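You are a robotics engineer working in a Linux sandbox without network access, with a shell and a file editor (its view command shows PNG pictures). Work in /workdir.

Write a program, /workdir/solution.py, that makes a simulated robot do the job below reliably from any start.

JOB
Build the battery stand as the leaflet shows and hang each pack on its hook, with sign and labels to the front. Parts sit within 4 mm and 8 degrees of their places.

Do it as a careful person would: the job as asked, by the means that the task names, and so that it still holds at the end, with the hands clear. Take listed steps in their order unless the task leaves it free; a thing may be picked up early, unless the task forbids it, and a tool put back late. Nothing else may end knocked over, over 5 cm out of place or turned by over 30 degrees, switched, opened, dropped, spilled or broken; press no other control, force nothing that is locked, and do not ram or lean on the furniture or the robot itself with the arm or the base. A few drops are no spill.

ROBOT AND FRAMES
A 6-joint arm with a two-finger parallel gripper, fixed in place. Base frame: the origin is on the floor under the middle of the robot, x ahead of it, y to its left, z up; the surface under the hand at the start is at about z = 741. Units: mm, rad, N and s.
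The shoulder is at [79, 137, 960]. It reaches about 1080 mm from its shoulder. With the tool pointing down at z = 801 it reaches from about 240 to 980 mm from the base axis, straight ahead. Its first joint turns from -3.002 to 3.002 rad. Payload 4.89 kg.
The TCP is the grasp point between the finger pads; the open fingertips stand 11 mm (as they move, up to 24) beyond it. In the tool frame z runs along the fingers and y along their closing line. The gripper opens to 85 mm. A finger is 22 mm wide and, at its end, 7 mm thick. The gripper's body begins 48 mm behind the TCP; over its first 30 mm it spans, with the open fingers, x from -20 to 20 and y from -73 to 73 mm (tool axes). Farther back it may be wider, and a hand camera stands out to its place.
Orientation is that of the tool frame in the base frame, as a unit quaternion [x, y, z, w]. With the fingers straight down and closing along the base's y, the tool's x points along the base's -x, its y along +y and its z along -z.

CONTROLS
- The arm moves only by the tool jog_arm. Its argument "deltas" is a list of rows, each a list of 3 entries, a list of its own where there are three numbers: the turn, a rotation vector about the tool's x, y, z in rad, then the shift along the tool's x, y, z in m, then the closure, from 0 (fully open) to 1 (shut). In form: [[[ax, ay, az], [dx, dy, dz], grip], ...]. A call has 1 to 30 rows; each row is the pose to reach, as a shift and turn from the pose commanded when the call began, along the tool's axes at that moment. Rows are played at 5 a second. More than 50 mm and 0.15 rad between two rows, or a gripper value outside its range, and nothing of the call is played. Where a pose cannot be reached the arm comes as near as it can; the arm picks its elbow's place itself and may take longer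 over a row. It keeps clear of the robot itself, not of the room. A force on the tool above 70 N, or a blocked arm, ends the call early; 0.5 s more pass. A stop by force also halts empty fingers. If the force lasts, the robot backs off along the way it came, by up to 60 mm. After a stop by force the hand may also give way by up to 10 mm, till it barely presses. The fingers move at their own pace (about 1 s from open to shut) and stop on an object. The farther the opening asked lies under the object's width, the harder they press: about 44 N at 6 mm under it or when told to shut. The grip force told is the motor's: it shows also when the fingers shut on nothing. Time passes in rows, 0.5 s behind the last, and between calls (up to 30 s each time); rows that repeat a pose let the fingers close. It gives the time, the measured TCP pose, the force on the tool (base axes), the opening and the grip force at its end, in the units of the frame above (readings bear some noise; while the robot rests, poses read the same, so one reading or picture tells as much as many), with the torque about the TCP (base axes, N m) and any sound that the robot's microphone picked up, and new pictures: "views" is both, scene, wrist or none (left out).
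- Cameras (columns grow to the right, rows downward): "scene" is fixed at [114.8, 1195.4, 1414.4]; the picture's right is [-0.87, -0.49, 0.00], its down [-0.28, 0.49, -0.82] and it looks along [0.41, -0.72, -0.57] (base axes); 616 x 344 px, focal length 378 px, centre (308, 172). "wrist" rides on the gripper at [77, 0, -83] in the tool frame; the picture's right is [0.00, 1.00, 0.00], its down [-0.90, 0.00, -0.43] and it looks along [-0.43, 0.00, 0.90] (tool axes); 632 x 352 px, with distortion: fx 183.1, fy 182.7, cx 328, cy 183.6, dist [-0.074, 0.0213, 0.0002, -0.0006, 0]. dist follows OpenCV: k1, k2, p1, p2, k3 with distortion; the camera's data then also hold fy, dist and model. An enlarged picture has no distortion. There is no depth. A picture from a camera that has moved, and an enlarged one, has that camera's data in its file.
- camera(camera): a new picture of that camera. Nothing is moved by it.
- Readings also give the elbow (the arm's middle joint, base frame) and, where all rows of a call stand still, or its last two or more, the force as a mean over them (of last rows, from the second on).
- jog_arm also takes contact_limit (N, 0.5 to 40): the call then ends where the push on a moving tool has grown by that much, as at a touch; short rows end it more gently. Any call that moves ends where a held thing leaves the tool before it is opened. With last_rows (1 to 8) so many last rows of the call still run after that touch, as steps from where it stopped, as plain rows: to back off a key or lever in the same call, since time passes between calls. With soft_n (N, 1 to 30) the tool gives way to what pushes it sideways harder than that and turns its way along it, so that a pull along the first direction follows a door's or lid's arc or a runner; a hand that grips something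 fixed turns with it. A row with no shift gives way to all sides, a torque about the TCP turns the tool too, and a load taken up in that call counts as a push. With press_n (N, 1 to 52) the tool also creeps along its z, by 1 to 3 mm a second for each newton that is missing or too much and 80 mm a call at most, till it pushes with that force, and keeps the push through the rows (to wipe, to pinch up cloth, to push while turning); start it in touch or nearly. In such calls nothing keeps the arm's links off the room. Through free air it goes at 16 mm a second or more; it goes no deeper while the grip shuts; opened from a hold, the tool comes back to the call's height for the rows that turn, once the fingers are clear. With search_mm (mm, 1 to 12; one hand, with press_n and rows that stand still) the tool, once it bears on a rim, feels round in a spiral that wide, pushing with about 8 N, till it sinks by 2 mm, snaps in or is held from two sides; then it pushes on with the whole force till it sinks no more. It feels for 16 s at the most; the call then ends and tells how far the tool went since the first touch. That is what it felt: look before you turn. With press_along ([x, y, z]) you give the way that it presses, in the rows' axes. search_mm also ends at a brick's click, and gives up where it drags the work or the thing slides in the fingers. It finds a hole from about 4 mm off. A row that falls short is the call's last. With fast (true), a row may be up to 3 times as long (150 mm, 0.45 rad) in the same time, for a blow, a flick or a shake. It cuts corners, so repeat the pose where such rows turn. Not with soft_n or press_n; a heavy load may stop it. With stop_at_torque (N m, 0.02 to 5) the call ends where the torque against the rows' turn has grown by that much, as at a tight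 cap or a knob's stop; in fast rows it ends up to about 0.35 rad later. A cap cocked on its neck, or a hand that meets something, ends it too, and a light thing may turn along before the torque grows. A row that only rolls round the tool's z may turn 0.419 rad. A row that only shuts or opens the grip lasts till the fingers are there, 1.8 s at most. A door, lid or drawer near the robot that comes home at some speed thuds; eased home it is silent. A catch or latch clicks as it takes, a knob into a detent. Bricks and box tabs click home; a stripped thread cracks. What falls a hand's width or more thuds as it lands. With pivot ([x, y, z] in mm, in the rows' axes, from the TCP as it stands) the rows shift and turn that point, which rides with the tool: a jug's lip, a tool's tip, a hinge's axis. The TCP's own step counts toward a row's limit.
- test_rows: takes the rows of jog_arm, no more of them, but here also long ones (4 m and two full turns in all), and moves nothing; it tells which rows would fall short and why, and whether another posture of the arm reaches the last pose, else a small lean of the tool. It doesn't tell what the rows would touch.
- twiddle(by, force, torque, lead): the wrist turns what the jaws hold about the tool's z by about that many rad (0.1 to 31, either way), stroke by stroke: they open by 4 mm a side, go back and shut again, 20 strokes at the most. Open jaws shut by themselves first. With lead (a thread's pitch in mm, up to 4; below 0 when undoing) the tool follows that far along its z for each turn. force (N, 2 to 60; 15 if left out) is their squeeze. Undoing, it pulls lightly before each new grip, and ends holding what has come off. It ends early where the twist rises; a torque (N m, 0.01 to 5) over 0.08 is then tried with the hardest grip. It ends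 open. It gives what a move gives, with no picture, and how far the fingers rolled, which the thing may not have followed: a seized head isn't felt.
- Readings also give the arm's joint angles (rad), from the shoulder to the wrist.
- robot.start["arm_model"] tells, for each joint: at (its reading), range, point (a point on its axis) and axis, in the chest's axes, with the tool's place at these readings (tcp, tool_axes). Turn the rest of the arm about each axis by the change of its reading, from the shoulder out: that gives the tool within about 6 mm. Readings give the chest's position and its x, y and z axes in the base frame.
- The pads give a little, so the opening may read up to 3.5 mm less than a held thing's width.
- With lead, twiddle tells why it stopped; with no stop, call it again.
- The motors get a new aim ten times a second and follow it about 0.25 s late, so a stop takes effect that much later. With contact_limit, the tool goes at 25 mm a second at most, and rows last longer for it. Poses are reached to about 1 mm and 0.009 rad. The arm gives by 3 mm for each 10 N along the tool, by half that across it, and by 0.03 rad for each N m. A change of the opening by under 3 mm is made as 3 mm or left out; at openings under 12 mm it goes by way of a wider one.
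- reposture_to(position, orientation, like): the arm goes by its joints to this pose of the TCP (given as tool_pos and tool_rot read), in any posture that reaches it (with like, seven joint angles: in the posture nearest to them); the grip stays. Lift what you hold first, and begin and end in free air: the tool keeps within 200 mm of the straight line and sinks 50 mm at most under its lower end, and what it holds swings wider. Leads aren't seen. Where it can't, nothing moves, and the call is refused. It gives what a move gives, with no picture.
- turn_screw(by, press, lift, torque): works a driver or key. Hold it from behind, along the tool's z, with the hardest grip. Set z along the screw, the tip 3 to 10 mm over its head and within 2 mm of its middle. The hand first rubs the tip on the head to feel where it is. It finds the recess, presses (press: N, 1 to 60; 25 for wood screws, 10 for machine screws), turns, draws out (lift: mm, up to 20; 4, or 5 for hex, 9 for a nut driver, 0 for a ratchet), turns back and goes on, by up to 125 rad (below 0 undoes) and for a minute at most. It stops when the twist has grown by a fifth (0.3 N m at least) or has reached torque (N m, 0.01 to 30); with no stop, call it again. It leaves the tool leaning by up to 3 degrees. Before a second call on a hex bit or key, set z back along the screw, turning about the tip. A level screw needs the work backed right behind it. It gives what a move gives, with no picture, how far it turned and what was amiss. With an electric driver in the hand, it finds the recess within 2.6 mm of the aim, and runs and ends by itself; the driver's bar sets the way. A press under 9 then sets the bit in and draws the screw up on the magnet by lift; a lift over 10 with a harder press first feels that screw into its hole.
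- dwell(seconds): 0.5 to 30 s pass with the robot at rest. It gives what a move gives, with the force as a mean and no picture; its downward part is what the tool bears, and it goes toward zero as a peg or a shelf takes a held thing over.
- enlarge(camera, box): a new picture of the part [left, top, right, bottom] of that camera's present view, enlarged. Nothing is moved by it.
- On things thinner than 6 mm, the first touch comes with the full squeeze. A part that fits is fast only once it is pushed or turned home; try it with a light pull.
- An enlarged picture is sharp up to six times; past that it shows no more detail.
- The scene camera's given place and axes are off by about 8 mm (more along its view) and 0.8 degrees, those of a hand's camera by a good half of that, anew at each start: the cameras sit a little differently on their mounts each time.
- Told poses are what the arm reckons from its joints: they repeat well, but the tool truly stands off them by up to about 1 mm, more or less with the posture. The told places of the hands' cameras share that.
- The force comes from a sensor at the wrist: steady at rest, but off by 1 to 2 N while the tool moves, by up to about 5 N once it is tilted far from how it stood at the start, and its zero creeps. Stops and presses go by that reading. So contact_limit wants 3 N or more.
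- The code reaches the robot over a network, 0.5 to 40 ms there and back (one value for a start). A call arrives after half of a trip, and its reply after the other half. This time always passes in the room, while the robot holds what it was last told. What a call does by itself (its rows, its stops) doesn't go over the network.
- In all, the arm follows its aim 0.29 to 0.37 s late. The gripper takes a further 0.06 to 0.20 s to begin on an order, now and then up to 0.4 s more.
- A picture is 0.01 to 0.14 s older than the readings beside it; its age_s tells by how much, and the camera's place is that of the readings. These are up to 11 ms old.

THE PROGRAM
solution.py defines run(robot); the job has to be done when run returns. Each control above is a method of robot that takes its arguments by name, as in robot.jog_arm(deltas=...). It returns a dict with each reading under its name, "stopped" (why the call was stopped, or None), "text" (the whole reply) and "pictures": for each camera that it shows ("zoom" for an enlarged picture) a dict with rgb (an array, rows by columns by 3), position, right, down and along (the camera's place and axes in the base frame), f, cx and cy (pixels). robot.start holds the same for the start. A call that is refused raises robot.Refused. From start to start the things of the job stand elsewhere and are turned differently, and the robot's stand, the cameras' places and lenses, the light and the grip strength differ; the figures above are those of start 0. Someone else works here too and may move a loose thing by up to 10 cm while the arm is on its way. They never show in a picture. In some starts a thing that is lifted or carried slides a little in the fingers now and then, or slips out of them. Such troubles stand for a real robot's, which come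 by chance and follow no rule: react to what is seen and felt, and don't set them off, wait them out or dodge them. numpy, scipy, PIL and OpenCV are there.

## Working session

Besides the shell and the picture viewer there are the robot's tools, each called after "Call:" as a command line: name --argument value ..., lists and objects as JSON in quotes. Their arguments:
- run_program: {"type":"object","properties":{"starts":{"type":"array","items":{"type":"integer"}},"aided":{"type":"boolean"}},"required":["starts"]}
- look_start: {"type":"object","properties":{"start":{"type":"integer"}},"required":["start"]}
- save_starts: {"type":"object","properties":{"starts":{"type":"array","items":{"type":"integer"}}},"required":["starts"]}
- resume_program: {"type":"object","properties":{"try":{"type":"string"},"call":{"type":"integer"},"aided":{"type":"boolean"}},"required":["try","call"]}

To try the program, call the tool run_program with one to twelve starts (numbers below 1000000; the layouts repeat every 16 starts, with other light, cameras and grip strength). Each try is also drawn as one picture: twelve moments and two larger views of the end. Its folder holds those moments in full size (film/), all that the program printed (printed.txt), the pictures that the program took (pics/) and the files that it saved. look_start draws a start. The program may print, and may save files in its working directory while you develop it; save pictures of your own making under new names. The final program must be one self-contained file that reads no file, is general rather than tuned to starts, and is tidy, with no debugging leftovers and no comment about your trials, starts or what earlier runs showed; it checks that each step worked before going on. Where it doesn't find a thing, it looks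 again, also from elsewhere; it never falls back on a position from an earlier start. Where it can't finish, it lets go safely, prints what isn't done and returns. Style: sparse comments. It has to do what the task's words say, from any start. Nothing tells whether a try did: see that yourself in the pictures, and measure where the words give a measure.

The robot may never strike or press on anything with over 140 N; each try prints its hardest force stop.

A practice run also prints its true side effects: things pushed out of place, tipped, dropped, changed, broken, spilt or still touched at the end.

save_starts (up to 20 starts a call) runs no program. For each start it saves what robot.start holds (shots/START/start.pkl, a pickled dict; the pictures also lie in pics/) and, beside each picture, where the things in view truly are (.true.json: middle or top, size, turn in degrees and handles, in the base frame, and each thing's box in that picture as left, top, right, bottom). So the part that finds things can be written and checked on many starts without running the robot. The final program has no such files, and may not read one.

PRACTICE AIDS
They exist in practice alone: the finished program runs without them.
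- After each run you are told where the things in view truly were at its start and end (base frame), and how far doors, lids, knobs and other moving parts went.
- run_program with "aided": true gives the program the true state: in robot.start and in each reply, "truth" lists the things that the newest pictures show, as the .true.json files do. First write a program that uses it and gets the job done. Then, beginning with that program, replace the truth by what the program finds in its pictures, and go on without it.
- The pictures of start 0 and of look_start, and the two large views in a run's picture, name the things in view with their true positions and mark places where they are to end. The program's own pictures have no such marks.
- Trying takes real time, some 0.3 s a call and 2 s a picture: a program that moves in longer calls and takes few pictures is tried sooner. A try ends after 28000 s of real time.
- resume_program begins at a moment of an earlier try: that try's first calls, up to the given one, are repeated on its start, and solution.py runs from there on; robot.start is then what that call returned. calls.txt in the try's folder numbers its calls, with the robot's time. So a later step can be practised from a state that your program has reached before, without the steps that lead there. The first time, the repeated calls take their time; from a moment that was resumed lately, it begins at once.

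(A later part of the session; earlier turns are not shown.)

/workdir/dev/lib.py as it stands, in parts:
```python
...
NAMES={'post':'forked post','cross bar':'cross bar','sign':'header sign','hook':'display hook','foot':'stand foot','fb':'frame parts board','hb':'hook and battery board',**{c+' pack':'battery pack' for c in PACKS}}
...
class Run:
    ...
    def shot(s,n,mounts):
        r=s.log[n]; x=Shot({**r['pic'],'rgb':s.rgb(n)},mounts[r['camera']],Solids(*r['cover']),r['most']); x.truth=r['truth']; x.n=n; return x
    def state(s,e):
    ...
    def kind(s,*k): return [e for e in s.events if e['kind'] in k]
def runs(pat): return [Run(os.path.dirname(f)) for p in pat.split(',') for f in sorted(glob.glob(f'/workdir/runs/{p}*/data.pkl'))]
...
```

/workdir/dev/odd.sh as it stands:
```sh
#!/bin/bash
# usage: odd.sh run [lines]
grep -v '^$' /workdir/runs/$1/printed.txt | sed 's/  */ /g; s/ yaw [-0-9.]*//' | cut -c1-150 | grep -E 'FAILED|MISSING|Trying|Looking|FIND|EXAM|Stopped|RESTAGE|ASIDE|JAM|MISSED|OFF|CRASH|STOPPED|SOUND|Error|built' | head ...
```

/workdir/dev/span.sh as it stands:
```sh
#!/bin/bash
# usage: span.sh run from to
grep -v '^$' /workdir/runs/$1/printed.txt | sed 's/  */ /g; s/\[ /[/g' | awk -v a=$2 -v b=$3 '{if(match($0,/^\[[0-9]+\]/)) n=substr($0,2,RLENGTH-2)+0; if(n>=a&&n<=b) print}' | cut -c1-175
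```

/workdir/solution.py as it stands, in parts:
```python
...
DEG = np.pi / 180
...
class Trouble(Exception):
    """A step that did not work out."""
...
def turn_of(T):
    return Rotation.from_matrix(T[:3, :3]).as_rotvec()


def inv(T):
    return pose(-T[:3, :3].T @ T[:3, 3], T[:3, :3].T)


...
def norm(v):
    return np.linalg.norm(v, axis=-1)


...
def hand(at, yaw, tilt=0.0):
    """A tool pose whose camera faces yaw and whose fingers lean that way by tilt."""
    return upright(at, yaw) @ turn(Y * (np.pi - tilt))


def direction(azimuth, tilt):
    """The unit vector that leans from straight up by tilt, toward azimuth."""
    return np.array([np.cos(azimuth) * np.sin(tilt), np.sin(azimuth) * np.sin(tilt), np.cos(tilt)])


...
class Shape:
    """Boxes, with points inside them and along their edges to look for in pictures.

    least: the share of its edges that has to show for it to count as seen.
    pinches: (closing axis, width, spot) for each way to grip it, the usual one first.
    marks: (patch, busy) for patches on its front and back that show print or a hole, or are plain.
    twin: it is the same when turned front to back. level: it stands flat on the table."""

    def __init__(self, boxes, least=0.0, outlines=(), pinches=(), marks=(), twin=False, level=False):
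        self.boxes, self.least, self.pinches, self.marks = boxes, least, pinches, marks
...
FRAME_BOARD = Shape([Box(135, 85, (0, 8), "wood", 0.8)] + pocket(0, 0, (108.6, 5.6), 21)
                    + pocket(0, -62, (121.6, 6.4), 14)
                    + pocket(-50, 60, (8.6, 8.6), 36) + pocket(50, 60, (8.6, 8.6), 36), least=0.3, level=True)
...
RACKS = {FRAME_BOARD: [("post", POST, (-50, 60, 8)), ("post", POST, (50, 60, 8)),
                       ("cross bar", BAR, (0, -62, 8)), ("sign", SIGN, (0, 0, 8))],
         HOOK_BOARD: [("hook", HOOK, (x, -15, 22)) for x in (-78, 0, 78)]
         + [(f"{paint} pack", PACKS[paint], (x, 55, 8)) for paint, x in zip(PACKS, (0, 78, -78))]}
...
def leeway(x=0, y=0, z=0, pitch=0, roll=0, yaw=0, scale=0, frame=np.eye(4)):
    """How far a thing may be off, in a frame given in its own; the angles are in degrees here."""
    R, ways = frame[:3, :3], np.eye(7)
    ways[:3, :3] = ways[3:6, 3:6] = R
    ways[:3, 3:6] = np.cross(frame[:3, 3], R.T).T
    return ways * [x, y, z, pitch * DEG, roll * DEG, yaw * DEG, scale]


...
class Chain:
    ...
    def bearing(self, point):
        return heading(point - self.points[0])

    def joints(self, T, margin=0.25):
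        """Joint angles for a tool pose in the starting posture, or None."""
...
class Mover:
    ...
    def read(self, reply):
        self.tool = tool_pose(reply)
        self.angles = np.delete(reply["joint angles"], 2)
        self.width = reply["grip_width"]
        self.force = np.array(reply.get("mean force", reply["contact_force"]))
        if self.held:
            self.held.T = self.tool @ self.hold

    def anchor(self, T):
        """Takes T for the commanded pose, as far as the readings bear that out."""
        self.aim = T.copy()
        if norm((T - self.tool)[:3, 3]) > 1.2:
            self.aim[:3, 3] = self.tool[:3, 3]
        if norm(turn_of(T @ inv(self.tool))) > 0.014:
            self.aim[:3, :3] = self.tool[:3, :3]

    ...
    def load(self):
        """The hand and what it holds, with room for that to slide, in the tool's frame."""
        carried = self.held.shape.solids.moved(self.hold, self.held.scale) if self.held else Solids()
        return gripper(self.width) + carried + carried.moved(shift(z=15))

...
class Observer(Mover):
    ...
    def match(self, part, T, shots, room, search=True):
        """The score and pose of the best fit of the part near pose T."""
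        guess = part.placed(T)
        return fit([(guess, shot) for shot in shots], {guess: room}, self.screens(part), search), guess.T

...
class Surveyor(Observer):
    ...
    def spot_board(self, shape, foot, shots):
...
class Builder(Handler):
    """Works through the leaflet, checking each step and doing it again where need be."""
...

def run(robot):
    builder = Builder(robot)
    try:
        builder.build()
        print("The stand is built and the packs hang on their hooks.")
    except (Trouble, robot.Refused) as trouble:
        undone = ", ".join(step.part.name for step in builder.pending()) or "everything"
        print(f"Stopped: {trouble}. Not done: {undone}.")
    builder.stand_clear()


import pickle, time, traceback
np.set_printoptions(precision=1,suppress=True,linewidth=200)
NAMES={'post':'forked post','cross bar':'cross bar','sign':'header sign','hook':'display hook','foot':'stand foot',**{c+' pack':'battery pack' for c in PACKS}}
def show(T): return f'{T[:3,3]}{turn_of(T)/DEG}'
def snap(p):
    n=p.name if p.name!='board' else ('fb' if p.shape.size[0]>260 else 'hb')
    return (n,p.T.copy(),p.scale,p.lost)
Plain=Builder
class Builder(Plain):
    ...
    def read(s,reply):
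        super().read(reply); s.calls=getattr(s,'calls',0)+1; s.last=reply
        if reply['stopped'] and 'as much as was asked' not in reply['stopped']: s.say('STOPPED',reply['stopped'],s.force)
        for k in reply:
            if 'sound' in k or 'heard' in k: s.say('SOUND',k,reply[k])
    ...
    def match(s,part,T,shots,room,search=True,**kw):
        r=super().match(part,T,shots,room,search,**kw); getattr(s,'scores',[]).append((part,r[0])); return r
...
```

Call:
run_program --starts '[0,2,4,5,8,10,11,13,17,22,23,27]' --aided true

```text
start 0: the program ran to its end; ended at 1633 s after 833 calls; force stops 0; side effects: none; picture: runs/017_start0/film.png
truly, at the start (base frame, mm): stand foot middle [438.0, 508.0, 764.0], turned 0.0 degrees; forked post middle [547.0, 773.0, 831.0], turned -91.0 degrees; forked post middle [545.0, 679.0, 831.0], turned -91.0 degrees; cross bar middle [431.0, 728.0, 761.0], turned -91.0 degrees; header sign middle [489.0, 727.0, 780.0], turned -91.0 degrees; display hook middle [485.0, 250.0, 774.0], turned -86.0 degrees; battery pack middle [581.0, 183.0, 792.0], turned -86.0 degrees; display hook middle [491.0, 177.0, 774.0], turned -86.0 degrees; battery pack middle [587.0, 110.0, 792.0], turned -86.0 degrees; display hook middle [496.0, 103.0, 774.0], turned -86.0 degrees; battery pack middle [576.0, 257.0, 792.0], turned -86.0 degrees; hook and battery board middle [529.0, 180.0, 760.0], turned -86.0 degrees
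truly, at the end (base frame, mm): stand foot middle [495.0, 495.0, 764.0], turned -15.0 degrees; forked post middle [411.0, 546.0, 835.0], turned 165.0 degrees; forked post middle [593.0, 498.0, 835.0], turned 165.0 degrees; cross bar middle [502.0, 521.0, 894.0], turned 165.0 degrees; header sign middle [502.0, 520.0, 934.0], turned -15.0 degrees; display hook middle [443.0, 510.0, 894.0], turned -15.0 degrees; battery pack middle [442.0, 506.0, 852.0], turned -15.0 degrees; display hook middle [496.0, 497.0, 894.0], turned -15.0 degrees; battery pack middle [495.0, 493.0, 852.0], turned -15.0 degrees; display hook middle [549.0, 483.0, 894.0], turned -15.0 degrees; battery pack middle [548.0, 478.0, 852.0], turned -15.0 degrees; hook and battery board middle [529.0, 180.0, 760.0], turned -86.0 degrees

start 2: the program ran to its end; ended at 41 s after 23 calls; force stops 0; side effects: none; picture: runs/017_start2/film.png
truly, at the start (base frame, mm): stand foot middle [546.0, 248.0, 756.0], turned 132.0 degrees; forked post middle [690.0, 582.0, 826.0], turned -98.0 degrees; forked post middle [677.0, 484.0, 826.0], turned -98.0 degrees; cross bar middle [588.0, 397.0, 745.0], turned 175.0 degrees; header sign middle [625.0, 541.0, 773.0], turned -98.0 degrees; display hook middle [534.0, 35.0, 767.0], turned -88.0 degrees; battery pack middle [630.0, -39.0, 785.0], turned -88.0 degrees; display hook middle [536.0, -42.0, 767.0], turned -88.0 degrees; battery pack middle [632.0, -116.0, 785.0], turned -88.0 degrees; display hook middle [538.0, -118.0, 767.0], turned -88.0 degrees; battery pack middle [628.0, 38.0, 785.0], turned -88.0 degrees; hook and battery board middle [576.0, -41.0, 752.0], turned -88.0 degrees
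truly, at the end (base frame, mm): stand foot middle [546.0, 248.0, 756.0], turned 132.0 degrees; forked post middle [690.0, 582.0, 826.0], turned -98.0 degrees; forked post middle [677.0, 484.0, 826.0], turned -98.0 degrees; cross bar middle [588.0, 397.0, 745.0], turned 175.0 degrees; header sign middle [625.0, 541.0, 773.0], turned -98.0 degrees; display hook middle [534.0, 35.0, 767.0], turned -88.0 degrees; battery pack middle [630.0, -39.0, 785.0], turned -88.0 degrees; display hook middle [536.0, -42.0, 767.0], turned -88.0 degrees; battery pack middle [632.0, -116.0, 785.0], turned -88.0 degrees; display hook middle [538.0, -118.0, 767.0], turned -88.0 degrees; battery pack middle [628.0, 38.0, 785.0], turned -88.0 degrees

start 4: the program ran to its end; ended at 711 s after 472 calls; force stops 0; side effects: none; picture: runs/017_start4/film.png
truly, at the start (base frame, mm): stand foot middle [412.0, 454.0, 766.0], turned -58.0 degrees; forked post middle [262.0, 787.0, 836.0], turned -47.0 degrees; forked post middle [330.0, 714.0, 836.0], turned -47.0 degrees; cross bar middle [207.0, 668.0, 762.0], turned -47.0 degrees; header sign middle [252.0, 710.0, 783.0], turned -47.0 degrees; display hook middle [594.0, 304.0, 776.0], turned -44.0 degrees; battery pack middle [716.0, 319.0, 795.0], turned -44.0 degrees; display hook middle [650.0, 250.0, 776.0], turned -44.0 degrees; battery pack middle [772.0, 265.0, 795.0], turned -44.0 degrees; display hook middle [705.0, 196.0, 776.0], turned -44.0 degrees; battery pack middle [660.0, 373.0, 795.0], turned -44.0 degrees
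truly, at the end (base frame, mm): stand foot middle [412.0, 454.0, 766.0], turned -58.0 degrees; forked post middle [490.0, 385.0, 840.0], turned -58.0 degrees; forked post middle [384.0, 553.0, 840.0], turned -58.0 degrees; cross bar middle [436.0, 468.0, 903.0], turned -58.0 degrees; header sign middle [434.0, 468.0, 945.0], turned -58.0 degrees; display hook middle [383.0, 503.0, 903.0], turned -58.0 degrees; battery pack middle [379.0, 500.0, 859.0], turned -57.0 degrees; display hook middle [414.0, 454.0, 903.0], turned -58.0 degrees; battery pack middle [409.0, 452.0, 859.0], turned -58.0 degrees; display hook middle [444.0, 405.0, 903.0], turned -58.0 degrees; battery pack middle [441.0, 403.0, 859.0], turned -58.0 degrees

start 5: the program ran to its end; ended at 43 s after 23 calls; force stops 0; side effects: none; picture: runs/017_start5/film.png
truly, at the start (base frame, mm): stand foot middle [529.0, 340.0, 756.0], turned 80.0 degrees; forked post middle [581.0, 674.0, 823.0], turned -87.0 degrees; forked post middle [587.0, 580.0, 823.0], turned -87.0 degrees; cross bar middle [469.0, 620.0, 753.0], turned -87.0 degrees; header sign middle [528.0, 624.0, 772.0], turned -87.0 degrees; display hook middle [500.0, 131.0, 766.0], turned -89.0 degrees; battery pack middle [593.0, 60.0, 783.0], turned -89.0 degrees; display hook middle [502.0, 58.0, 766.0], turned -89.0 degrees; battery pack middle [595.0, -14.0, 783.0], turned -89.0 degrees; display hook middle [504.0, -16.0, 766.0], turned -89.0 degrees; battery pack middle [591.0, 133.0, 783.0], turned -89.0 degrees; hook and battery board middle [541.0, 59.0, 752.0], turned -89.0 degrees
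truly, at the end (base frame, mm): stand foot middle [529.0, 340.0, 756.0], turned 80.0 degrees; forked post middle [581.0, 674.0, 823.0], turned -87.0 degrees; forked post middle [587.0, 580.0, 823.0], turned -87.0 degrees; cross bar middle [469.0, 620.0, 753.0], turned -87.0 degrees; header sign middle [528.0, 624.0, 772.0], turned -87.0 degrees; display hook middle [500.0, 131.0, 766.0], turned -89.0 degrees; battery pack middle [593.0, 60.0, 783.0], turned -89.0 degrees; display hook middle [502.0, 58.0, 766.0], turned -89.0 degrees; battery pack middle [595.0, -14.0, 783.0], turned -89.0 degrees; display hook middle [504.0, -16.0, 766.0], turned -89.0 degrees; battery pack middle [591.0, 133.0, 783.0], turned -89.0 degrees

start 8: the program ran to its end; ended at 770 s after 448 calls; force stops 0; side effects: none; picture: runs/017_start8/film.png
truly, at the start (base frame, mm): stand foot middle [216.0, 609.0, 766.0], turned 51.0 degrees; forked post middle [61.0, 920.0, 832.0], turned -48.0 degrees; forked post middle [122.0, 850.0, 832.0], turned -48.0 degrees; cross bar middle [7.0, 810.0, 763.0], turned -48.0 degrees; header sign middle [50.0, 848.0, 782.0], turned -48.0 degrees; display hook middle [333.0, 478.0, 776.0], turned -53.0 degrees; battery pack middle [448.0, 473.0, 793.0], turned -53.0 degrees; display hook middle [376.0, 420.0, 776.0], turned -53.0 degrees; battery pack middle [491.0, 415.0, 793.0], turned -53.0 degrees; display hook middle [420.0, 362.0, 776.0], turned -53.0 degrees; battery pack middle [405.0, 531.0, 793.0], turned -53.0 degrees; hook and battery board middle [407.0, 443.0, 762.0], turned -53.0 degrees; frame parts board middle [50.0, 848.0, 760.0], turned -48.0 degrees
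truly, at the end (base frame, mm): stand foot middle [216.0, 609.0, 766.0], turned 51.0 degrees; forked post middle [136.0, 554.0, 835.0], turned -129.0 degrees; forked post middle [253.0, 699.0, 835.0], turned -129.0 degrees; cross bar middle [195.0, 626.0, 894.0], turned -129.0 degrees; header sign middle [50.0, 848.0, 782.0], turned -48.0 degrees; display hook middle [181.0, 569.0, 894.0], turned 51.0 degrees; battery pack middle [183.0, 567.0, 853.0], turned 51.0 degrees; display hook middle [214.0, 611.0, 894.0], turned 51.0 degrees; battery pack middle [217.0, 608.0, 853.0], turned 51.0 degrees; display hook middle [248.0, 653.0, 895.0], turned 51.0 degrees; battery pack middle [446.0, 707.0, 786.0], turned -73.0 degrees; hook and battery board middle [407.0, 443.0, 762.0], turned -53.0 degrees

start 10: the program ran to its end; ended at 697 s after 468 calls; force stops 0; side effects: none; picture: runs/017_start10/film.png
truly, at the start (base frame, mm): stand foot middle [483.0, 360.0, 773.0], turned -41.0 degrees; forked post middle [542.0, 703.0, 840.0], turned -94.0 degrees; forked post middle [536.0, 608.0, 840.0], turned -94.0 degrees; cross bar middle [423.0, 663.0, 769.0], turned -94.0 degrees; header sign middle [482.0, 660.0, 789.0], turned -94.0 degrees; display hook middle [489.0, 167.0, 783.0], turned -92.0 degrees; battery pack middle [579.0, 90.0, 800.0], turned -92.0 degrees; display hook middle [487.0, 93.0, 783.0], turned -92.0 degrees; battery pack middle [577.0, 16.0, 800.0], turned -92.0 degrees; display hook middle [485.0, 18.0, 783.0], turned -92.0 degrees; battery pack middle [581.0, 165.0, 800.0], turned -92.0 degrees; hook and battery board middle [527.0, 92.0, 769.0], turned -92.0 degrees
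truly, at the end (base frame, mm): stand foot middle [483.0, 360.0, 773.0], turned -41.0 degrees; forked post middle [573.0, 319.0, 844.0], turned 139.0 degrees; forked post middle [429.0, 444.0, 844.0], turned -41.0 degrees; cross bar middle [501.0, 380.0, 904.0], turned 139.0 degrees; header sign middle [500.0, 379.0, 944.0], turned -41.0 degrees; display hook middle [442.0, 398.0, 904.0], turned -41.0 degrees; battery pack middle [439.0, 395.0, 862.0], turned -41.0 degrees; display hook middle [484.0, 361.0, 904.0], turned -41.0 degrees; battery pack middle [481.0, 358.0, 862.0], turned -41.0 degrees; display hook middle [526.0, 325.0, 904.0], turned -41.0 degrees; battery pack middle [524.0, 322.0, 862.0], turned -41.0 degrees; hook and battery board middle [527.0, 92.0, 769.0], turned -91.0 degrees

start 11: the program ran to its end; ended at 785 s after 337 calls; force stops 0; side effects: none; picture: runs/017_start11/film.png
truly, at the start (base frame, mm): stand foot middle [582.0, 237.0, 760.0], turned 33.0 degrees; forked post middle [765.0, 566.0, 826.0], turned -96.0 degrees; forked post middle [755.0, 473.0, 826.0], turned -96.0 degrees; cross bar middle [631.0, 513.0, 757.0], turned 85.0 degrees; header sign middle [704.0, 525.0, 776.0], turned -96.0 degrees; display hook middle [619.0, 52.0, 770.0], turned -101.0 degrees; battery pack middle [693.0, -37.0, 787.0], turned -101.0 degrees; display hook middle [605.0, -19.0, 770.0], turned -101.0 degrees; battery pack middle [678.0, -108.0, 787.0], turned -101.0 degrees; display hook middle [591.0, -91.0, 770.0], turned -101.0 degrees; battery pack middle [707.0, 34.0, 787.0], turned -101.0 degrees
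truly, at the end (base frame, mm): stand foot middle [582.0, 237.0, 760.0], turned 33.0 degrees; forked post middle [489.0, 209.0, 830.0], turned -147.0 degrees; forked post middle [644.0, 312.0, 830.0], turned -147.0 degrees; cross bar middle [865.0, 125.0, 750.0], turned 33.0 degrees; header sign middle [704.0, 525.0, 776.0], turned -96.0 degrees; display hook middle [619.0, 52.0, 770.0], turned -101.0 degrees; battery pack middle [693.0, -37.0, 787.0], turned -101.0 degrees; display hook middle [605.0, -19.0, 770.0], turned -101.0 degrees; battery pack middle [678.0, -108.0, 787.0], turned -101.0 degrees; display hook middle [591.0, -91.0, 770.0], turned -101.0 degrees; battery pack middle [707.0, 34.0, 787.0], turned -101.0 degrees; hook and battery board middle [642.0, -27.0, 757.0], turned -101.0 degrees

start 13: the program ran to its end; ended at 939 s after 521 calls; force stops 0; side effects: none; picture: runs/017_start13/film.png
truly, at the start (base frame, mm): stand foot middle [617.0, 316.0, 754.0], turned 176.0 degrees; forked post middle [702.0, 611.0, 820.0], turned -106.0 degrees; forked post middle [675.0, 520.0, 820.0], turned -106.0 degrees; cross bar middle [592.0, 558.0, 751.0], turned 69.0 degrees; header sign middle [634.0, 581.0, 770.0], turned -106.0 degrees; display hook middle [544.0, 112.0, 764.0], turned -99.0 degrees; battery pack middle [622.0, 26.0, 781.0], turned -99.0 degrees; display hook middle [533.0, 40.0, 764.0], turned -99.0 degrees; battery pack middle [611.0, -47.0, 781.0], turned -99.0 degrees; display hook middle [521.0, -32.0, 764.0], turned -99.0 degrees; battery pack middle [634.0, 98.0, 781.0], turned -99.0 degrees
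truly, at the end (base frame, mm): stand foot middle [617.0, 316.0, 754.0], turned 176.0 degrees; forked post middle [709.0, 283.0, 824.0], turned 176.0 degrees; forked post middle [521.0, 296.0, 824.0], turned 176.0 degrees; cross bar middle [615.0, 290.0, 883.0], turned -4.0 degrees; header sign middle [615.0, 292.0, 923.0], turned 176.0 degrees; display hook middle [671.0, 311.0, 884.0], turned 176.0 degrees; battery pack middle [672.0, 315.0, 842.0], turned 176.0 degrees; display hook middle [617.0, 315.0, 884.0], turned 176.0 degrees; battery pack middle [618.0, 320.0, 842.0], turned 176.0 degrees; display hook middle [563.0, 319.0, 884.0], turned 176.0 degrees; battery pack middle [563.0, 322.0, 842.0], turned 176.0 degrees

start 17: the program ran to its end; ended at 945 s after 575 calls; force stops 0; side effects: none; picture: runs/017_start17/film.png
truly, at the start (base frame, mm): stand foot middle [496.0, 434.0, 760.0], turned -50.0 degrees; forked post middle [671.0, 748.0, 828.0], turned -101.0 degrees; forked post middle [652.0, 652.0, 828.0], turned -101.0 degrees; cross bar middle [545.0, 723.0, 756.0], turned -101.0 degrees; header sign middle [604.0, 711.0, 776.0], turned -101.0 degrees; display hook middle [540.0, 246.0, 770.0], turned -94.0 degrees; battery pack middle [629.0, 165.0, 788.0], turned -94.0 degrees; display hook middle [535.0, 170.0, 770.0], turned -94.0 degrees; battery pack middle [624.0, 89.0, 788.0], turned -94.0 degrees; display hook middle [530.0, 94.0, 770.0], turned -94.0 degrees; battery pack middle [633.0, 240.0, 788.0], turned -94.0 degrees
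truly, at the end (base frame, mm): stand foot middle [496.0, 434.0, 760.0], turned -50.0 degrees; forked post middle [580.0, 377.0, 832.0], turned -50.0 degrees; forked post middle [455.0, 527.0, 832.0], turned -50.0 degrees; cross bar middle [517.0, 451.0, 894.0], turned -50.0 degrees; header sign middle [516.0, 451.0, 935.0], turned -50.0 degrees; display hook middle [461.0, 478.0, 894.0], turned -50.0 degrees; battery pack middle [457.0, 476.0, 851.0], turned -51.0 degrees; display hook middle [497.0, 434.0, 894.0], turned -50.0 degrees; battery pack middle [494.0, 431.0, 851.0], turned -51.0 degrees; display hook middle [533.0, 391.0, 894.0], turned -50.0 degrees; battery pack middle [530.0, 389.0, 851.0], turned -51.0 degrees; hook and battery board middle [574.0, 168.0, 756.0], turned -94.0 degrees

start 22: the program ran to its end; ended at 754 s after 469 calls; force stops 0; side effects: none; picture: runs/017_start22/film.png
truly, at the start (base frame, mm): stand foot middle [663.0, 211.0, 766.0], turned 23.0 degrees; forked post middle [792.0, 540.0, 835.0], turned -86.0 degrees; forked post middle [798.0, 443.0, 835.0], turned -86.0 degrees; cross bar middle [677.0, 484.0, 763.0], turned -86.0 degrees; header sign middle [737.0, 488.0, 783.0], turned -86.0 degrees; display hook middle [669.0, 6.0, 776.0], turned -94.0 degrees; battery pack middle [757.0, -76.0, 794.0], turned -94.0 degrees; display hook middle [664.0, -70.0, 776.0], turned -94.0 degrees; battery pack middle [752.0, -152.0, 794.0], turned -94.0 degrees; display hook middle [658.0, -146.0, 776.0], turned -94.0 degrees; battery pack middle [762.0, 0.0, 794.0], turned -94.0 degrees; hook and battery board middle [704.0, -73.0, 762.0], turned -94.0 degrees
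truly, at the end (base frame, mm): stand foot middle [663.0, 211.0, 766.0], turned 23.0 degrees; forked post middle [563.0, 199.0, 839.0], turned -157.0 degrees; forked post middle [742.0, 275.0, 839.0], turned -157.0 degrees; cross bar middle [653.0, 237.0, 900.0], turned -157.0 degrees; header sign middle [653.0, 236.0, 941.0], turned 23.0 degrees; display hook middle [611.0, 191.0, 901.0], turned 23.0 degrees; battery pack middle [612.0, 187.0, 857.0], turned 23.0 degrees; display hook middle [663.0, 213.0, 901.0], turned 23.0 degrees; battery pack middle [665.0, 209.0, 857.0], turned 23.0 degrees; display hook middle [715.0, 235.0, 901.0], turned 23.0 degrees; battery pack middle [717.0, 231.0, 857.0], turned 23.0 degrees

start 23: the program ran to its end; ended at 757 s after 460 calls; force stops 0; side effects: none; picture: runs/017_start23/film.png
truly, at the start (base frame, mm): stand foot middle [603.0, 443.0, 754.0], turned 20.0 degrees; forked post middle [669.0, 737.0, 819.0], turned -87.0 degrees; forked post middle [674.0, 645.0, 819.0], turned -87.0 degrees; cross bar middle [559.0, 685.0, 750.0], turned -87.0 degrees; header sign middle [616.0, 688.0, 769.0], turned -87.0 degrees; display hook middle [586.0, 200.0, 764.0], turned -88.0 degrees; battery pack middle [678.0, 132.0, 781.0], turned -88.0 degrees; display hook middle [589.0, 128.0, 764.0], turned -88.0 degrees; battery pack middle [681.0, 59.0, 781.0], turned -88.0 degrees; display hook middle [592.0, 56.0, 764.0], turned -88.0 degrees; battery pack middle [675.0, 204.0, 781.0], turned -88.0 degrees
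truly, at the end (base frame, mm): stand foot middle [603.0, 443.0, 754.0], turned 20.0 degrees; forked post middle [506.0, 437.0, 823.0], turned -160.0 degrees; forked post middle [681.0, 499.0, 823.0], turned -160.0 degrees; cross bar middle [595.0, 467.0, 881.0], turned -160.0 degrees; header sign middle [595.0, 466.0, 921.0], turned 20.0 degrees; display hook middle [553.0, 426.0, 882.0], turned 20.0 degrees; battery pack middle [554.0, 422.0, 840.0], turned 20.0 degrees; display hook middle [603.0, 444.0, 882.0], turned 20.0 degrees; battery pack middle [604.0, 440.0, 840.0], turned 20.0 degrees; display hook middle [654.0, 462.0, 882.0], turned 20.0 degrees; battery pack middle [655.0, 458.0, 840.0], turned 20.0 degrees

start 27: the program ran to its end; ended at 1341 s after 500 calls; force stops 0; side effects: none; picture: runs/017_start27/film.png
truly, at the start (base frame, mm): stand foot middle [582.0, 237.0, 760.0], turned 33.0 degrees; forked post middle [765.0, 566.0, 826.0], turned -96.0 degrees; forked post middle [755.0, 473.0, 826.0], turned -96.0 degrees; cross bar middle [631.0, 513.0, 757.0], turned 85.0 degrees; header sign middle [704.0, 525.0, 776.0], turned -96.0 degrees; display hook middle [619.0, 52.0, 770.0], turned -101.0 degrees; battery pack middle [693.0, -37.0, 787.0], turned -101.0 degrees; display hook middle [605.0, -19.0, 770.0], turned -101.0 degrees; battery pack middle [678.0, -108.0, 787.0], turned -101.0 degrees; display hook middle [591.0, -91.0, 770.0], turned -101.0 degrees; battery pack middle [707.0, 34.0, 787.0], turned -101.0 degrees; hook and battery board middle [642.0, -27.0, 757.0], turned -101.0 degrees
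truly, at the end (base frame, mm): stand foot middle [582.0, 238.0, 760.0], turned 34.0 degrees; forked post middle [489.0, 210.0, 830.0], turned -146.0 degrees; forked post middle [644.0, 312.0, 830.0], turned -146.0 degrees; cross bar middle [865.0, 126.0, 750.0], turned 34.0 degrees; header sign middle [704.0, 525.0, 776.0], turned -96.0 degrees; display hook middle [619.0, 52.0, 770.0], turned -101.0 degrees; battery pack middle [693.0, -37.0, 787.0], turned -101.0 degrees; display hook middle [605.0, -19.0, 770.0], turned -101.0 degrees; battery pack middle [678.0, -108.0, 787.0], turned -101.0 degrees; display hook middle [591.0, -91.0, 770.0], turned -101.0 degrees; battery pack middle [707.0, 34.0, 787.0], turned -101.0 degrees; hook and battery board middle [642.0, -27.0, 757.0], turned -101.0 degrees
```

```bash
cd /workdir; for s in 2 5 8 11 27 0 13 17 4 10 22 23; do echo "--- $s"; dev/odd.sh 017_start$s 22; done
```

```text
--- 2
Looking again: the arm fell short.
Looking again: the arm fell short.
Stopped: the arm fell short. Not done: everything.
--- 5
Looking again: the arm fell short.
Looking again: the arm fell short.
Stopped: the arm fell short. Not done: everything.
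--- 8
Trying again: there is no free way for the arm.
Trying again: there is no free way for the arm.
[370] ASIDE
Trying again: there is no free way for the arm.
Trying again: there is no free way for the arm.
Trying again: there is no free way for the arm.
[404] ASIDE
Trying again: there is no free way for the arm.
Trying again: there is no free way for the arm.
Trying again: there is no free way for the arm.
Stopped: the blue pack could not be fitted. Not done: blue pack, sign.
[439] ASIDE
--- 11
[105] measure cross bar 0.16 MISSING ERR [-18.8 13.8 0.7] tilt 0.0/0 BIG 
[113] measure cross bar 0.16 MISSING ERR [-18.7 13.2 0.7] tilt 0.0/0 BIG 
[113] FIND cross bar [646.2 530.2 757.7]
[119] EXAMINE cross bar [646.2 530.2 757.7] 0.66 [631.6 512.9 766.3][132.6 121.1 0.4] ERR [-0. 0.7 3.3] tilt 179.5/0 BIG
[119] RESTAGE cross bar
[149] RESTAGE cross bar
[177] RESTAGE cross bar
[205] RESTAGE cross bar
[232] RESTAGE cross bar
[260] RESTAGE cross bar
[289] RESTAGE cross bar
[316] RESTAGE cross bar
Stopped: the cross bar could not be fitted. Not done: cross bar, hook, hook, hook, orange pack, green pack, blue pack, sign.
--- 27
[79] STOPPED stopped in row 11: the held thing left the tool; the commanded pose is now the measured one [ 0. -0.7 -0.1]
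[79] SOUND heard thud
Trying again: the post slipped out of the fingers.
[80] SOUND heard thud
[86] FIND post [644.2 312.4 925.7]
[100] EXAMINE post [730.3 338.4 754. ] 0.53 [767.4 410.5 751.9][ -25.5 -110.5 113. ] ERR [ 0.4 -0. -0. ] tilt 88.5/89
[115] EXAMINE post [730.2 338.2 754.1] 0.54 [767.2 410.7 751.7][ -25.5 -110.5 113. ] ERR [ 0.7 0.1 -0.2] tilt 88.5/89
[129] EXAMINE post [730.7 338.5 754.4] 0.53 [767.1 410.6 751.8][ 86.9 -20.3 -21.8] ERR [-0.6 -0.1 0. ] tilt 88.5/89
[143] EXAMINE post [625.3 -57.7 745.1] 0.15 [ 598.2 -134.8 736.3][-83.9 23.1 5.1] ERR [ 194.7 16.2 -236.3] tilt 87.0/0 BIG
[150] EXAMINE post [633.1 -16.7 745.1] 0.24 [ 615.5 -115.7 751.6][-86.9 20.1 3.6] ERR [ 197.7 22.9 -215.5] tilt 89.2/0 BIG
[188] measure cross bar 0.11 MISSING ERR [-19.3 13.6 0.8] tilt 0.0/0 BIG 
[192] measure board 0.29 MISSING ERR [ 0.4 -0.2 0.5] tilt 0.0/0 
[192] FIND board [703.8 524.6 754.5]
[199] EXAMINE board [703.8 524.6 754.5] 0.27 [704. 524.6 736.6][ -0. -0. -97.2] ERR [ 0.3 0.1 -0.7] tilt 0.0/0
[213] EXAMINE board [703.8 525.9 752.8] 0.29 [704.2 526.4 736.1][ -0. -0. -96.1] ERR [-1.4 0. -1.3] tilt 0.0/0
[221] EXAMINE board [694. 437.5 752.8] 0.29 [703.6 524.3 735.8][ -0. -0. -96.2] ERR [ 0.8 -0.3 -1.5] tilt 0.0/0
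[235] EXAMINE board [700.5 522.5 754.9] 0.28 [703.9 526.7 735.8][ -0. -0. -96.] ERR [-1.7 -0.3 -1.5] tilt 0.0/0
[241] EXAMINE board [641.5 519.4 752.8] 0.31 [704.2 526.8 735.8][ -0. -0. -96.1] ERR [-1.8 0. -1.5] tilt 0.0/0
[254] EXAMINE board [705.4 526.6 752.8] 0.28 [703.9 524.7 736.1][ -0. -0. -96.8] ERR [ 0.3 -0.1 -1.2] tilt 0.0/0
[261] EXAMINE board [813.4 516.7 752.8] 0.30 [706.3 526.5 736.6][ -0. -0. -95.5] ERR [-1.7 2.2 -0.7] tilt 0.0/0 BIG
[274] EXAMINE board [643.3 -38.9 755.8] 0.02 [642.8 -39.4 738. ][ 0. 0. 77.3] ERR [-12. -3.5 -2.3] tilt 0.0/0 BIG
[279] measure cross bar 0.12 MISSING ERR [-21.5 13.9 -1.2] tilt 0.0/0 BIG 
--- 0
[81] confirm foot 0.82 FAILED ERR [0.1 0.4 0.5] tilt 0.0/0
[85] measure foot 0.25 MISSING ERR [ 1.1 14.4 0.5] tilt 0.0/0 BIG 
[85] FIND foot [438.1 508.4 764.5]
Trying again: the arm fell short.
[86] ASIDE
Trying again: the arm fell short.
[87] ASIDE
[92] lower left 19.8 [-0.2 -0.4 0.2] [0.13, 0.0, 0.02] JAM
[95] FIND foot [438.1 508.4 764.5]
[103] EXAMINE foot [438.1 508.4 764.5] 0.28 [493.6 479.9 741.2][ 0. 0. -6.2] ERR [-0.5 0.8 0.7] tilt 0.0/0
[117] EXAMINE foot [493.7 479.8 764.2] 0.69 [494.3 495.5 741.1][ 0. 0. -14.6] ERR [-0.8 0.3 0.6] tilt 0.0/0
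Trying again: the stand has come apart.
[125] measure post 0.05 MISSING ERR [-21.8 -53.3 79.9] tilt 7.3/90 BIG 
[125] FIND post [460.2 458.2 841.7]
[137] EXAMINE post [513.7 469.3 759.5] 0.75 [503. 550.3 759.3][ 74.7 -65.5 75.2] ERR [-0.4 -0.1 -0. ] tilt 89.8/90
[329] STOPPED stopped in row 12: the held thing left the tool; the commanded pose is now the measured one [ 0.2 -0.5 -0.7]
[329] SOUND heard thud
Trying again: the orange pack slipped out of the fingers.
[336] FIND orange pack [483.5 353.6 973.9]
[349] EXAMINE orange pack [572.2 335.7 752. ] 0.86 [599.9 367.4 748.1][-41.7 -98.3 110.6] ERR [ 0.1 -0.8 0.3] tilt 85.1/95
[349] RESTAGE orange pack
[362] STOPPED stopped in row 5: the held thing left the tool; the commanded pose is now the measured one [-0.2 -0.4 -0.1]
--- 13
[90] lower left 4.3 [0.1 0.1 0.6] [0.0, 0.0, 0.01] JAM
[111] measure cross bar 0.16 MISSING ERR [-34.2 -24.2 0.4] tilt 0.0/0 BIG 
[119] measure cross bar 0.16 MISSING ERR [-33.5 -25.2 0.2] tilt 0.0/0 BIG 
[119] FIND cross bar [577.5 597.3 751.2]
[126] EXAMINE cross bar [577.5 597.3 751.2] 0.63 [592.4 558.6 738.8][ 0.3 -0.1 -111. ] ERR [-0.7 0.1 0.5] tilt 0.3/0
[126] RESTAGE cross bar
Trying again: the fingers can't get at the cross bar.
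[137] RESTAGE cross bar
Trying again: the fingers can't get at the cross bar.
[472] confirm post 0.43 FAILED ERR [-0. -0.2 0.7] tilt 0.8/1
The stand is built and the packs hang on their hooks.
--- 17
[121] STOPPED stopped in row 7: the held thing left the tool; the commanded pose is now the measured one [-0.2 0.7 -0.5]
[121] SOUND heard thud
Trying again: the cross bar slipped out of the fingers.
[130] FIND cross bar [539.6 666.6 961. ]
[143] EXAMINE cross bar [546. 723.6 758. ] 0.61 [543.9 723.1 743.9][ 0.2 0.3 79. ] ERR [-0.1 1. 1. ] tilt 0.3/0
[261] STOPPED stopped in row 10: the held thing left the tool; the commanded pose is now the measured one [-0.4 0.3 -0.7]
Trying again: the hook slipped out of the fingers.
[269] FIND hook [529.4 94.3 820. ]
[281] EXAMINE hook [528.9 94.5 771.5] 0.42 [555.5 93.5 757.1][ 2.4 -0.5 -92.6] ERR [-0.3 -0.8 -0.1] tilt 2.2/2
[300] lower left 3.8 [-0.6 0.1 0.7] [-0.01, -0.07, 0.0] JAM
[331] STOPPED stopped in row 11: the held thing left the tool; the commanded pose is now the measured one [ 0.5 -0.2 0.2]
Trying again: the orange pack slipped out of the fingers.
[338] FIND orange pack [627.7 165.3 838.4]
[351] EXAMINE orange pack [626.3 164. 790.1] 0.91 [627.7 165.6 743.7][ 0.3 0. -93.6] ERR [-0.5 -0.4 0.5] tilt 0.2/0
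The stand is built and the packs hang on their hooks.
--- 4
The stand is built and the packs hang on their hooks.
--- 10
The stand is built and the packs hang on their hooks.
--- 22
The stand is built and the packs hang on their hooks.
--- 23
The stand is built and the packs hang on their hooks.
```

```bash
cd /workdir && dev/span.sh 017_start2 0 30; head -24 runs/017_start2/calls.txt | tr '\n' ';'; echo; dev/span.sh 017_start0 76 126;  sed -n 80,95p runs/017_start0/calls.txt | tr '\n' ';'
```

```text
[4] fingers [-1.5 -1.8 -3. ][0.2 -0.1 0.2] 0.95
[6] spot foot (array([546. , 246.8, 756.6]), np.float64(0.977), 'ERR [-0.9 0.8 0.6] yaw -0.1 tilt 0.0/0', '0.82')
[15] spot foot (array([546.5, 248.3, 754.9]), np.float64(0.983), 'ERR [-0.2 -0.6 -1.1] yaw -0.0 tilt 0.0/0', '0.82')
[15] calibrate [-1.5 -1.7 -3. ][0.2 -0. 0.3] 0.9814 [0.9836065573770492] ERR [0.2 0.1 -0.5] yaw -0.1 tilt 0.0/0 [0.8, 0.85, 0.82]
[15] spot board (array([623.7, 539.5, 821. ]), np.float64(0.988), 'ERR [-581.5 -32.7 69. ] yaw -9.9 tilt 0.0/0 BIG', '0.48')
[15] spot board None
Looking again: the arm fell short.
Looking again: the arm fell short.
Stopped: the arm fell short. Not done: everything.
1 1.8 s jog_arm;2 1.8 s enlarge;3 1.9 s enlarge;4 1.9 s enlarge;5 3.4 s jog_arm;6 3.4 s enlarge;7 6.1 s jog_arm;8 6.1 s enlarge;9 6.2 s enlarge;10 8.4 s jog_arm;11 8.4 s enlarge;12 8.4 s enlarge;13 10.7 s jog_arm;14 10.7 s enlarge;15 10.7 s enlarge;16 32.6 s jog_arm;17 32.6 s enlarge;18 36.1 s jog_arm;19 37.0 s jog_arm;20 37.8 s jog_arm;21 38.6 s jog_arm;22 40.6 s jog_arm;23 41.4 s jog_arm;
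[78] took 15.2 43.9 [-0.2 0.1 0.2]
[81] confirm foot 0.82 FAILED ERR [0.1 0.4 0.5] yaw -0.2 tilt 0.0/0
[85] measure foot 0.25 MISSING ERR [1.1 14.4 0.5] yaw 6.8 tilt 0.0/0 BIG 
[85] FIND foot [438.1 508.4 764.5]
Trying again: the arm fell short.
[86] ===== post 2 t 149.9
[86] ASIDE
Trying again: the arm fell short.
[87] ===== post 3 t 152.0
[87] ASIDE
[90] regauge post [-35.7 0. -5.6][-0. 15.3 -0. ] ERR [14.4 0.3 12.5] yaw -0.4 tilt 14.0/26 BIG w 15.2 43.6 0.8s
[92] lower left 19.8 [-0.2 -0.4 0.2] [0.13, 0.0, 0.02] JAM
[95] FIND foot [438.1 508.4 764.5]
[103] EXAMINE foot [438.1 508.4 764.5] 0.28 [493.6 479.9 741.2][0. 0. -6.2] ERR [-0.5 0.8 0.7] yaw -0.2 tilt 0.0/0
[117] EXAMINE foot [493.7 479.8 764.2] 0.69 [494.3 495.5 741.1][0. 0. -14.6] ERR [-0.8 0.3 0.6] yaw 0.4 tilt 0.0/0
Trying again: the stand has come apart.
[117] ===== post 2 t 226.3
[121] measure foot 0.73 [0.4 -0.4 -0.1][0. 0. -0.1] ERR [-0.4 -0.1 0.4] yaw 0.3 tilt 0.0/0 
[125] measure post 0.05 MISSING ERR [-21.8 -53.3 79.9] yaw 15.5 tilt 7.3/90 BIG 
[125] FIND post [460.2 458.2 841.7]
80 136.0 s jog_arm;81 136.1 s enlarge;82 139.3 s jog_arm;83 139.4 s enlarge;84 143.9 s jog_arm;85 143.9 s enlarge;86 149.9 s jog_arm;87 152.0 s jog_arm;88 153.3 s jog_arm;89 153.3 s enlarge;90 153.3 s enlarge;91 155.3 s jog_arm;92 156.7 s jog_arm;93 157.8 s jog_arm;94 159.8 s jog_arm;95 161.5 s jog_arm;
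```

View /workdir/runs/017_start2/film.png

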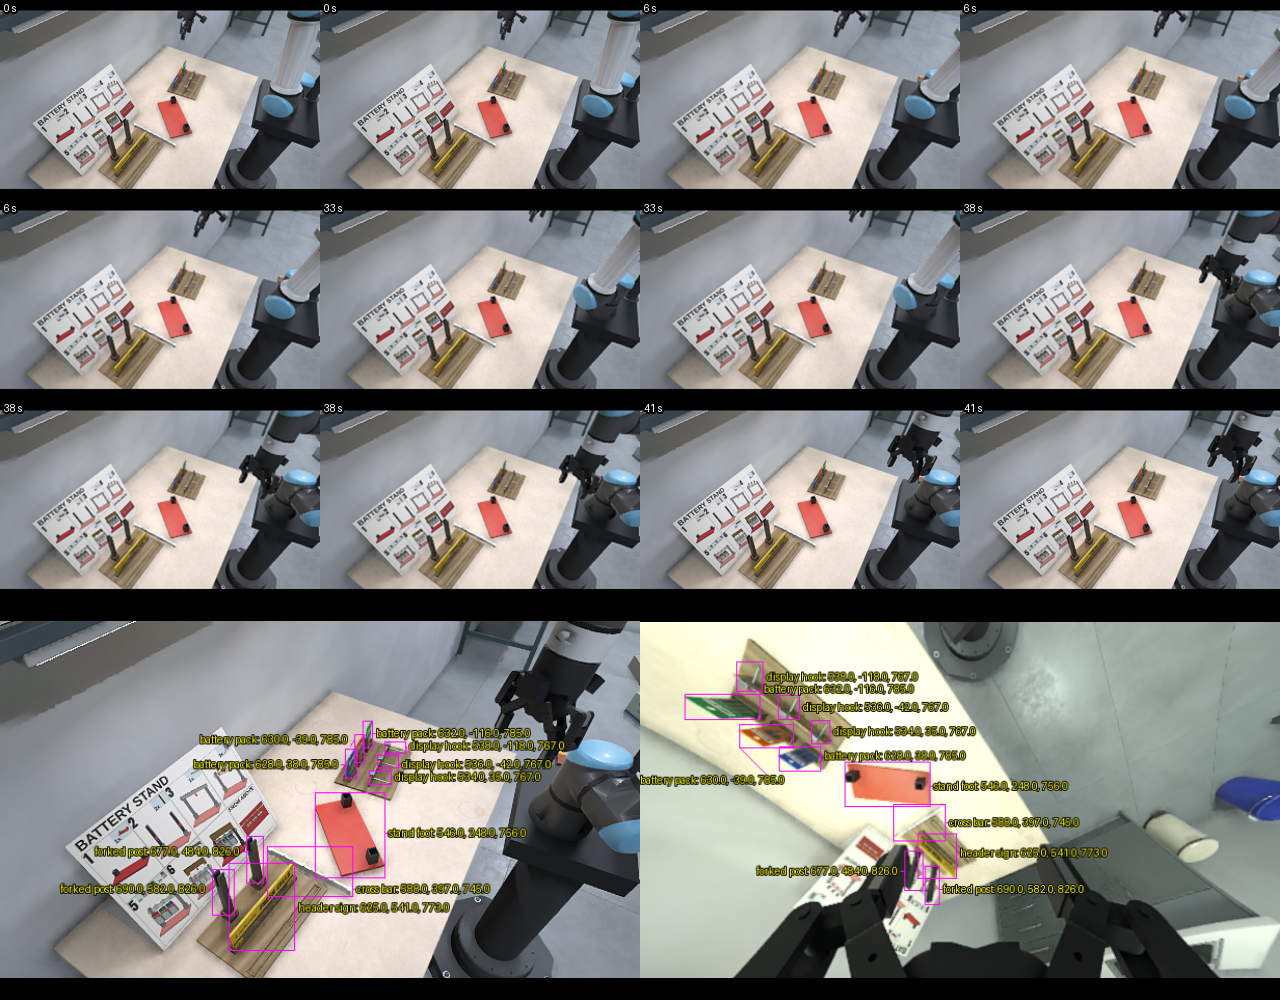

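```bash
cd /workdir && cat src/*.py > solution.py && python - <<'EOF'
import pickle
s=pickle.load(open('shots/2/start.pkl','rb')); s.pop('pictures'); s.pop('truth',None)
open('solution.py','a').write('S='+repr(s)+'''
def run(robot):
    np.set_printoptions(precision=2,suppress=True)
    now=robot.start
    class F: start=S
    B=Builder(F); B.robot=robot; B.read(now); B.aim=B.tool.copy()
    b=B.chain.bearing(np.array([546.5,248.3,755]))+50*DEG
    T=hand(np.r_[B.chain.points[0, :2], 1110] + 490 * direction(b, 90 * DEG), b, 10 * DEG)
    route=B.route(T)
    for P in route: print(P[:3,3],B.chain.joints(P,0))
    def rows(route): return [[turn_of(D).tolist(), (D[:3, 3] / 1000).tolist(), 0] for D in [inv(B.aim)@P for P in route]]
    r=robot.test_rows(deltas=rows(route)); print({k:v for k,v in r.items() if k!='pictures'})
    r=robot.test_rows(deltas=rows(route[:3])); print({k:v for k,v in r.items() if k!='pictures'})
    r=robot.jog_arm(deltas=rows(route)); print(r['text']); B.read(r); B.anchor(T)
    r=robot.test_rows(deltas=rows(B.route(T))); print(r['text'])
    r=robot.jog_arm(deltas=rows(B.route(T))); print(r['text'])
    print(B.chain.range, B.chain.points, B.chain.axes)
''')
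EOF
cat > dev/t_spot.py <<'EOF'
exec(open('/workdir/dev/lib.py').read())
orig=np.random.default_rng
for R in runs(sys.argv[1]):
    es=R.kind('spot'); f=es[1]['first']
    for e,shape in zip(es[2:4],RACKS):
        B=R.state(e); shots=[B.shot(n) for n in (f-6,f-4,f-2)]; foot=next(p for p in B.parts if p.name=='foot')
        t=[t for r in R.log for t in r['truth'] if t['name']==NAMES['fb' if shape is FRAME_BOARD else 'hb']]
        def no(*a): raise Trouble()
        B.panorama=no; row=[]
        for seed in range(int(sys.argv[2])):
            np.random.default_rng=lambda s=0:orig(seed); t0=time.time()
            try: b=B.spot_board(shape,foot,list(shots)); row.append('%.2f(%.0f)'%(B.match(b,b.T,shots,leeway(),False)[0],norm(b.T[:2,3]-t[0]['centre'][:2]) if t else -1))
            except Trouble: row.append('NONE')
        print(R.name,*row,'%.0fs'%(time.time()-t0),flush=True)
EOF
export OMP_NUM_THREADS=1; python dev/t_spot.py 017_start5 6 & python dev/t_spot.py 017_start2/ 6; wait
```

```text
017/5 0.55(-1) 0.55(-1) 0.55(-1) 0.55(-1) 0.55(-1) 0.55(-1) 6sTraceback (most recent call last):
  File "/workdir/dev/t_spot.py", line 12, in <module>
    try: b=B.spot_board(shape,foot,list(shots)); row.append('%.2f(%.0f)'%(B.match(b,b.T,shots,leeway(),False)[0],norm(b.T[:2,3]-t[0]['centre'][:2]) if t else -1))
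           ~~~~~~~~~~~~^^^^^^^^^^^^^^^^^^^^^^^^
  File "/workdir/src/g_survey.py", line 52, in spot_board
    shots += [self.panorama(self.chain.bearing(foot.centre) + offset * DEG) for offset in offsets]
                            ^^^^^^^^^^
AttributeError: 'Builder' object has no attribute 'chain'
```

Call:
resume_program --try "017_start2" --call 17

```text
start 2: the program ran to its end; ended at 37 s after 5 calls; force stops 0; side effects: none; picture: runs/018_start2/film.png
truly, at the start (base frame, mm): stand foot middle [546.0, 248.0, 756.0], turned 132.0 degrees; forked post middle [690.0, 582.0, 826.0], turned -98.0 degrees; forked post middle [677.0, 484.0, 826.0], turned -98.0 degrees; cross bar middle [588.0, 397.0, 745.0], turned 175.0 degrees; header sign middle [625.0, 541.0, 773.0], turned -98.0 degrees; display hook middle [534.0, 35.0, 767.0], turned -88.0 degrees; battery pack middle [630.0, -39.0, 785.0], turned -88.0 degrees; display hook middle [536.0, -42.0, 767.0], turned -88.0 degrees; battery pack middle [632.0, -116.0, 785.0], turned -88.0 degrees; display hook middle [538.0, -118.0, 767.0], turned -88.0 degrees; battery pack middle [628.0, 38.0, 785.0], turned -88.0 degrees; hook and battery board middle [576.0, -41.0, 752.0], turned -88.0 degrees
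truly, at the end (base frame, mm): stand foot middle [546.0, 248.0, 756.0], turned 132.0 degrees; forked post middle [690.0, 582.0, 826.0], turned -98.0 degrees; forked post middle [677.0, 484.0, 826.0], turned -98.0 degrees; cross bar middle [588.0, 397.0, 745.0], turned 175.0 degrees; header sign middle [625.0, 541.0, 773.0], turned -98.0 degrees; display hook middle [534.0, 35.0, 767.0], turned -88.0 degrees; battery pack middle [630.0, -39.0, 785.0], turned -88.0 degrees; display hook middle [536.0, -42.0, 767.0], turned -88.0 degrees; battery pack middle [632.0, -116.0, 785.0], turned -88.0 degrees; display hook middle [538.0, -118.0, 767.0], turned -88.0 degrees; battery pack middle [628.0, 38.0, 785.0], turned -88.0 degrees
  1.98  1.77  1.52 -0.28]
[ 205.75  407.06 1109.95] [ 0.88 -0.28  1.94  1.8   1.52 -0.28]
[ 187.82  442.25 1109.97] [ 0.96 -0.21  1.89  1.83  1.52 -0.28]
[ 169.88  477.44 1110.  ] [ 1.04 -0.14  1.84  1.86  1.52 -0.3 ]
[ 169.88  477.44 1110.  ] [ 1.04 -0.14  1.84  1.86  1.52 -0.3 ]
[ 169.88  477.44 1110.  ] [ 1.04 -0.14  1.84  1.86  1.52 -0.3 ]
{'stopped': None, 'text': "would fall short: row 14, 15, 16, 17, 18, 19, 20, 21 (row 14: the arm would meet the robot's body; short by 6.0 mm and 0.017 rad; another posture of the arm reaches the last pose)", 'would fall short': "row 14, 15, 16, 17, 18, 19, 20, 21 (row 14: the arm would meet the robot's body; short by 6.0 mm and 0.017 rad; another posture of the arm reaches the last pose)"}
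{'stopped': None, 'text': 'every row is in reach', 'every row is in reach': ''}
clock: 36.1
tool_pos: [262.5, 296.2, 1109.9]
tool_rot: [-0.422, 0.905, 0.029, 0.053]
contact_force: [0.3, 0.5, -0.2]
moment: [-0.06, 0.07, -0.01]
grip_width: 85.2
gripper_force: 0.1
joint angles: [0.555, -0.463, 0.0, 2.037, 1.684, 1.524, -0.318]
elbow: [-104.9, -94.0, 1339.8]
out of reach, approached as far as the arm can: row 14 (row 14: the arm would meet the robot's body; short by 6.0 mm and 0.017 rad)
joints allow a turn about the tool's z of: [3.316, -2.618]
chest position: [-0.0, -0.1, 959.8]
chest axes: [[1.0, 0.0001, 0.0001], [-0.0001, 1.0, 0.0], [-0.0001, 0.0, 1.0]]
would fall short: row 1, 2, 3, 4, 5, 6, 7, 8 (row 1: the arm would meet the robot's body; short by 34.0 mm and 0.087 rad; another posture of the arm reaches the last pose)
clock: 37.0
tool_pos: [262.9, 296.2, 1109.9]
tool_rot: [-0.421, 0.905, 0.031, 0.053]
contact_force: [0.6, 0.7, -0.7]
moment: [-0.08, 0.09, 0.0]
grip_width: 85.2
gripper_force: 0.0
joint angles: [0.552, -0.464, 0.0, 2.037, 1.684, 1.52, -0.319]
elbow: [-105.9, -93.8, 1339.9]
out of reach, approached as far as the arm can: row 1 (row 1: the arm would meet the robot's body; short by 34.0 mm and 0.087 rad)
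joints allow a turn about the tool's z of: [3.316, -2.618]
chest position: [0.1, -0.1, 959.8]
chest axes: [[1.0, 0.0, 0.0], [0.0, 1.0, 0.0], [0.0, 0.0, 1.0]]
[[-2.97  2.97]
 [-1.66  1.95]
 [ 0.03  2.86]
 [-1.15  4.76]
 [-2.97  2.97]
 [-3.05  3.05]] [[  60.1   -0.1  959.8]
 [ 111.2  128.1  959.8]
 [ 144.7  -26.3 1375.5]
 [ 496.5 -166.5 1274.4]
 [ 543.5  -48.5 1274.4]
 [ 636.3  -85.6 1174.3]] [[ 0.    0.    1.  ]
 [ 0.37  0.93  0.  ]
 [ 0.37  0.93  0.  ]
 [-0.37 -0.93  0.  ]
 [-0.93  0.37  0.  ]
 [-0.   -0.   -1.  ]]
```

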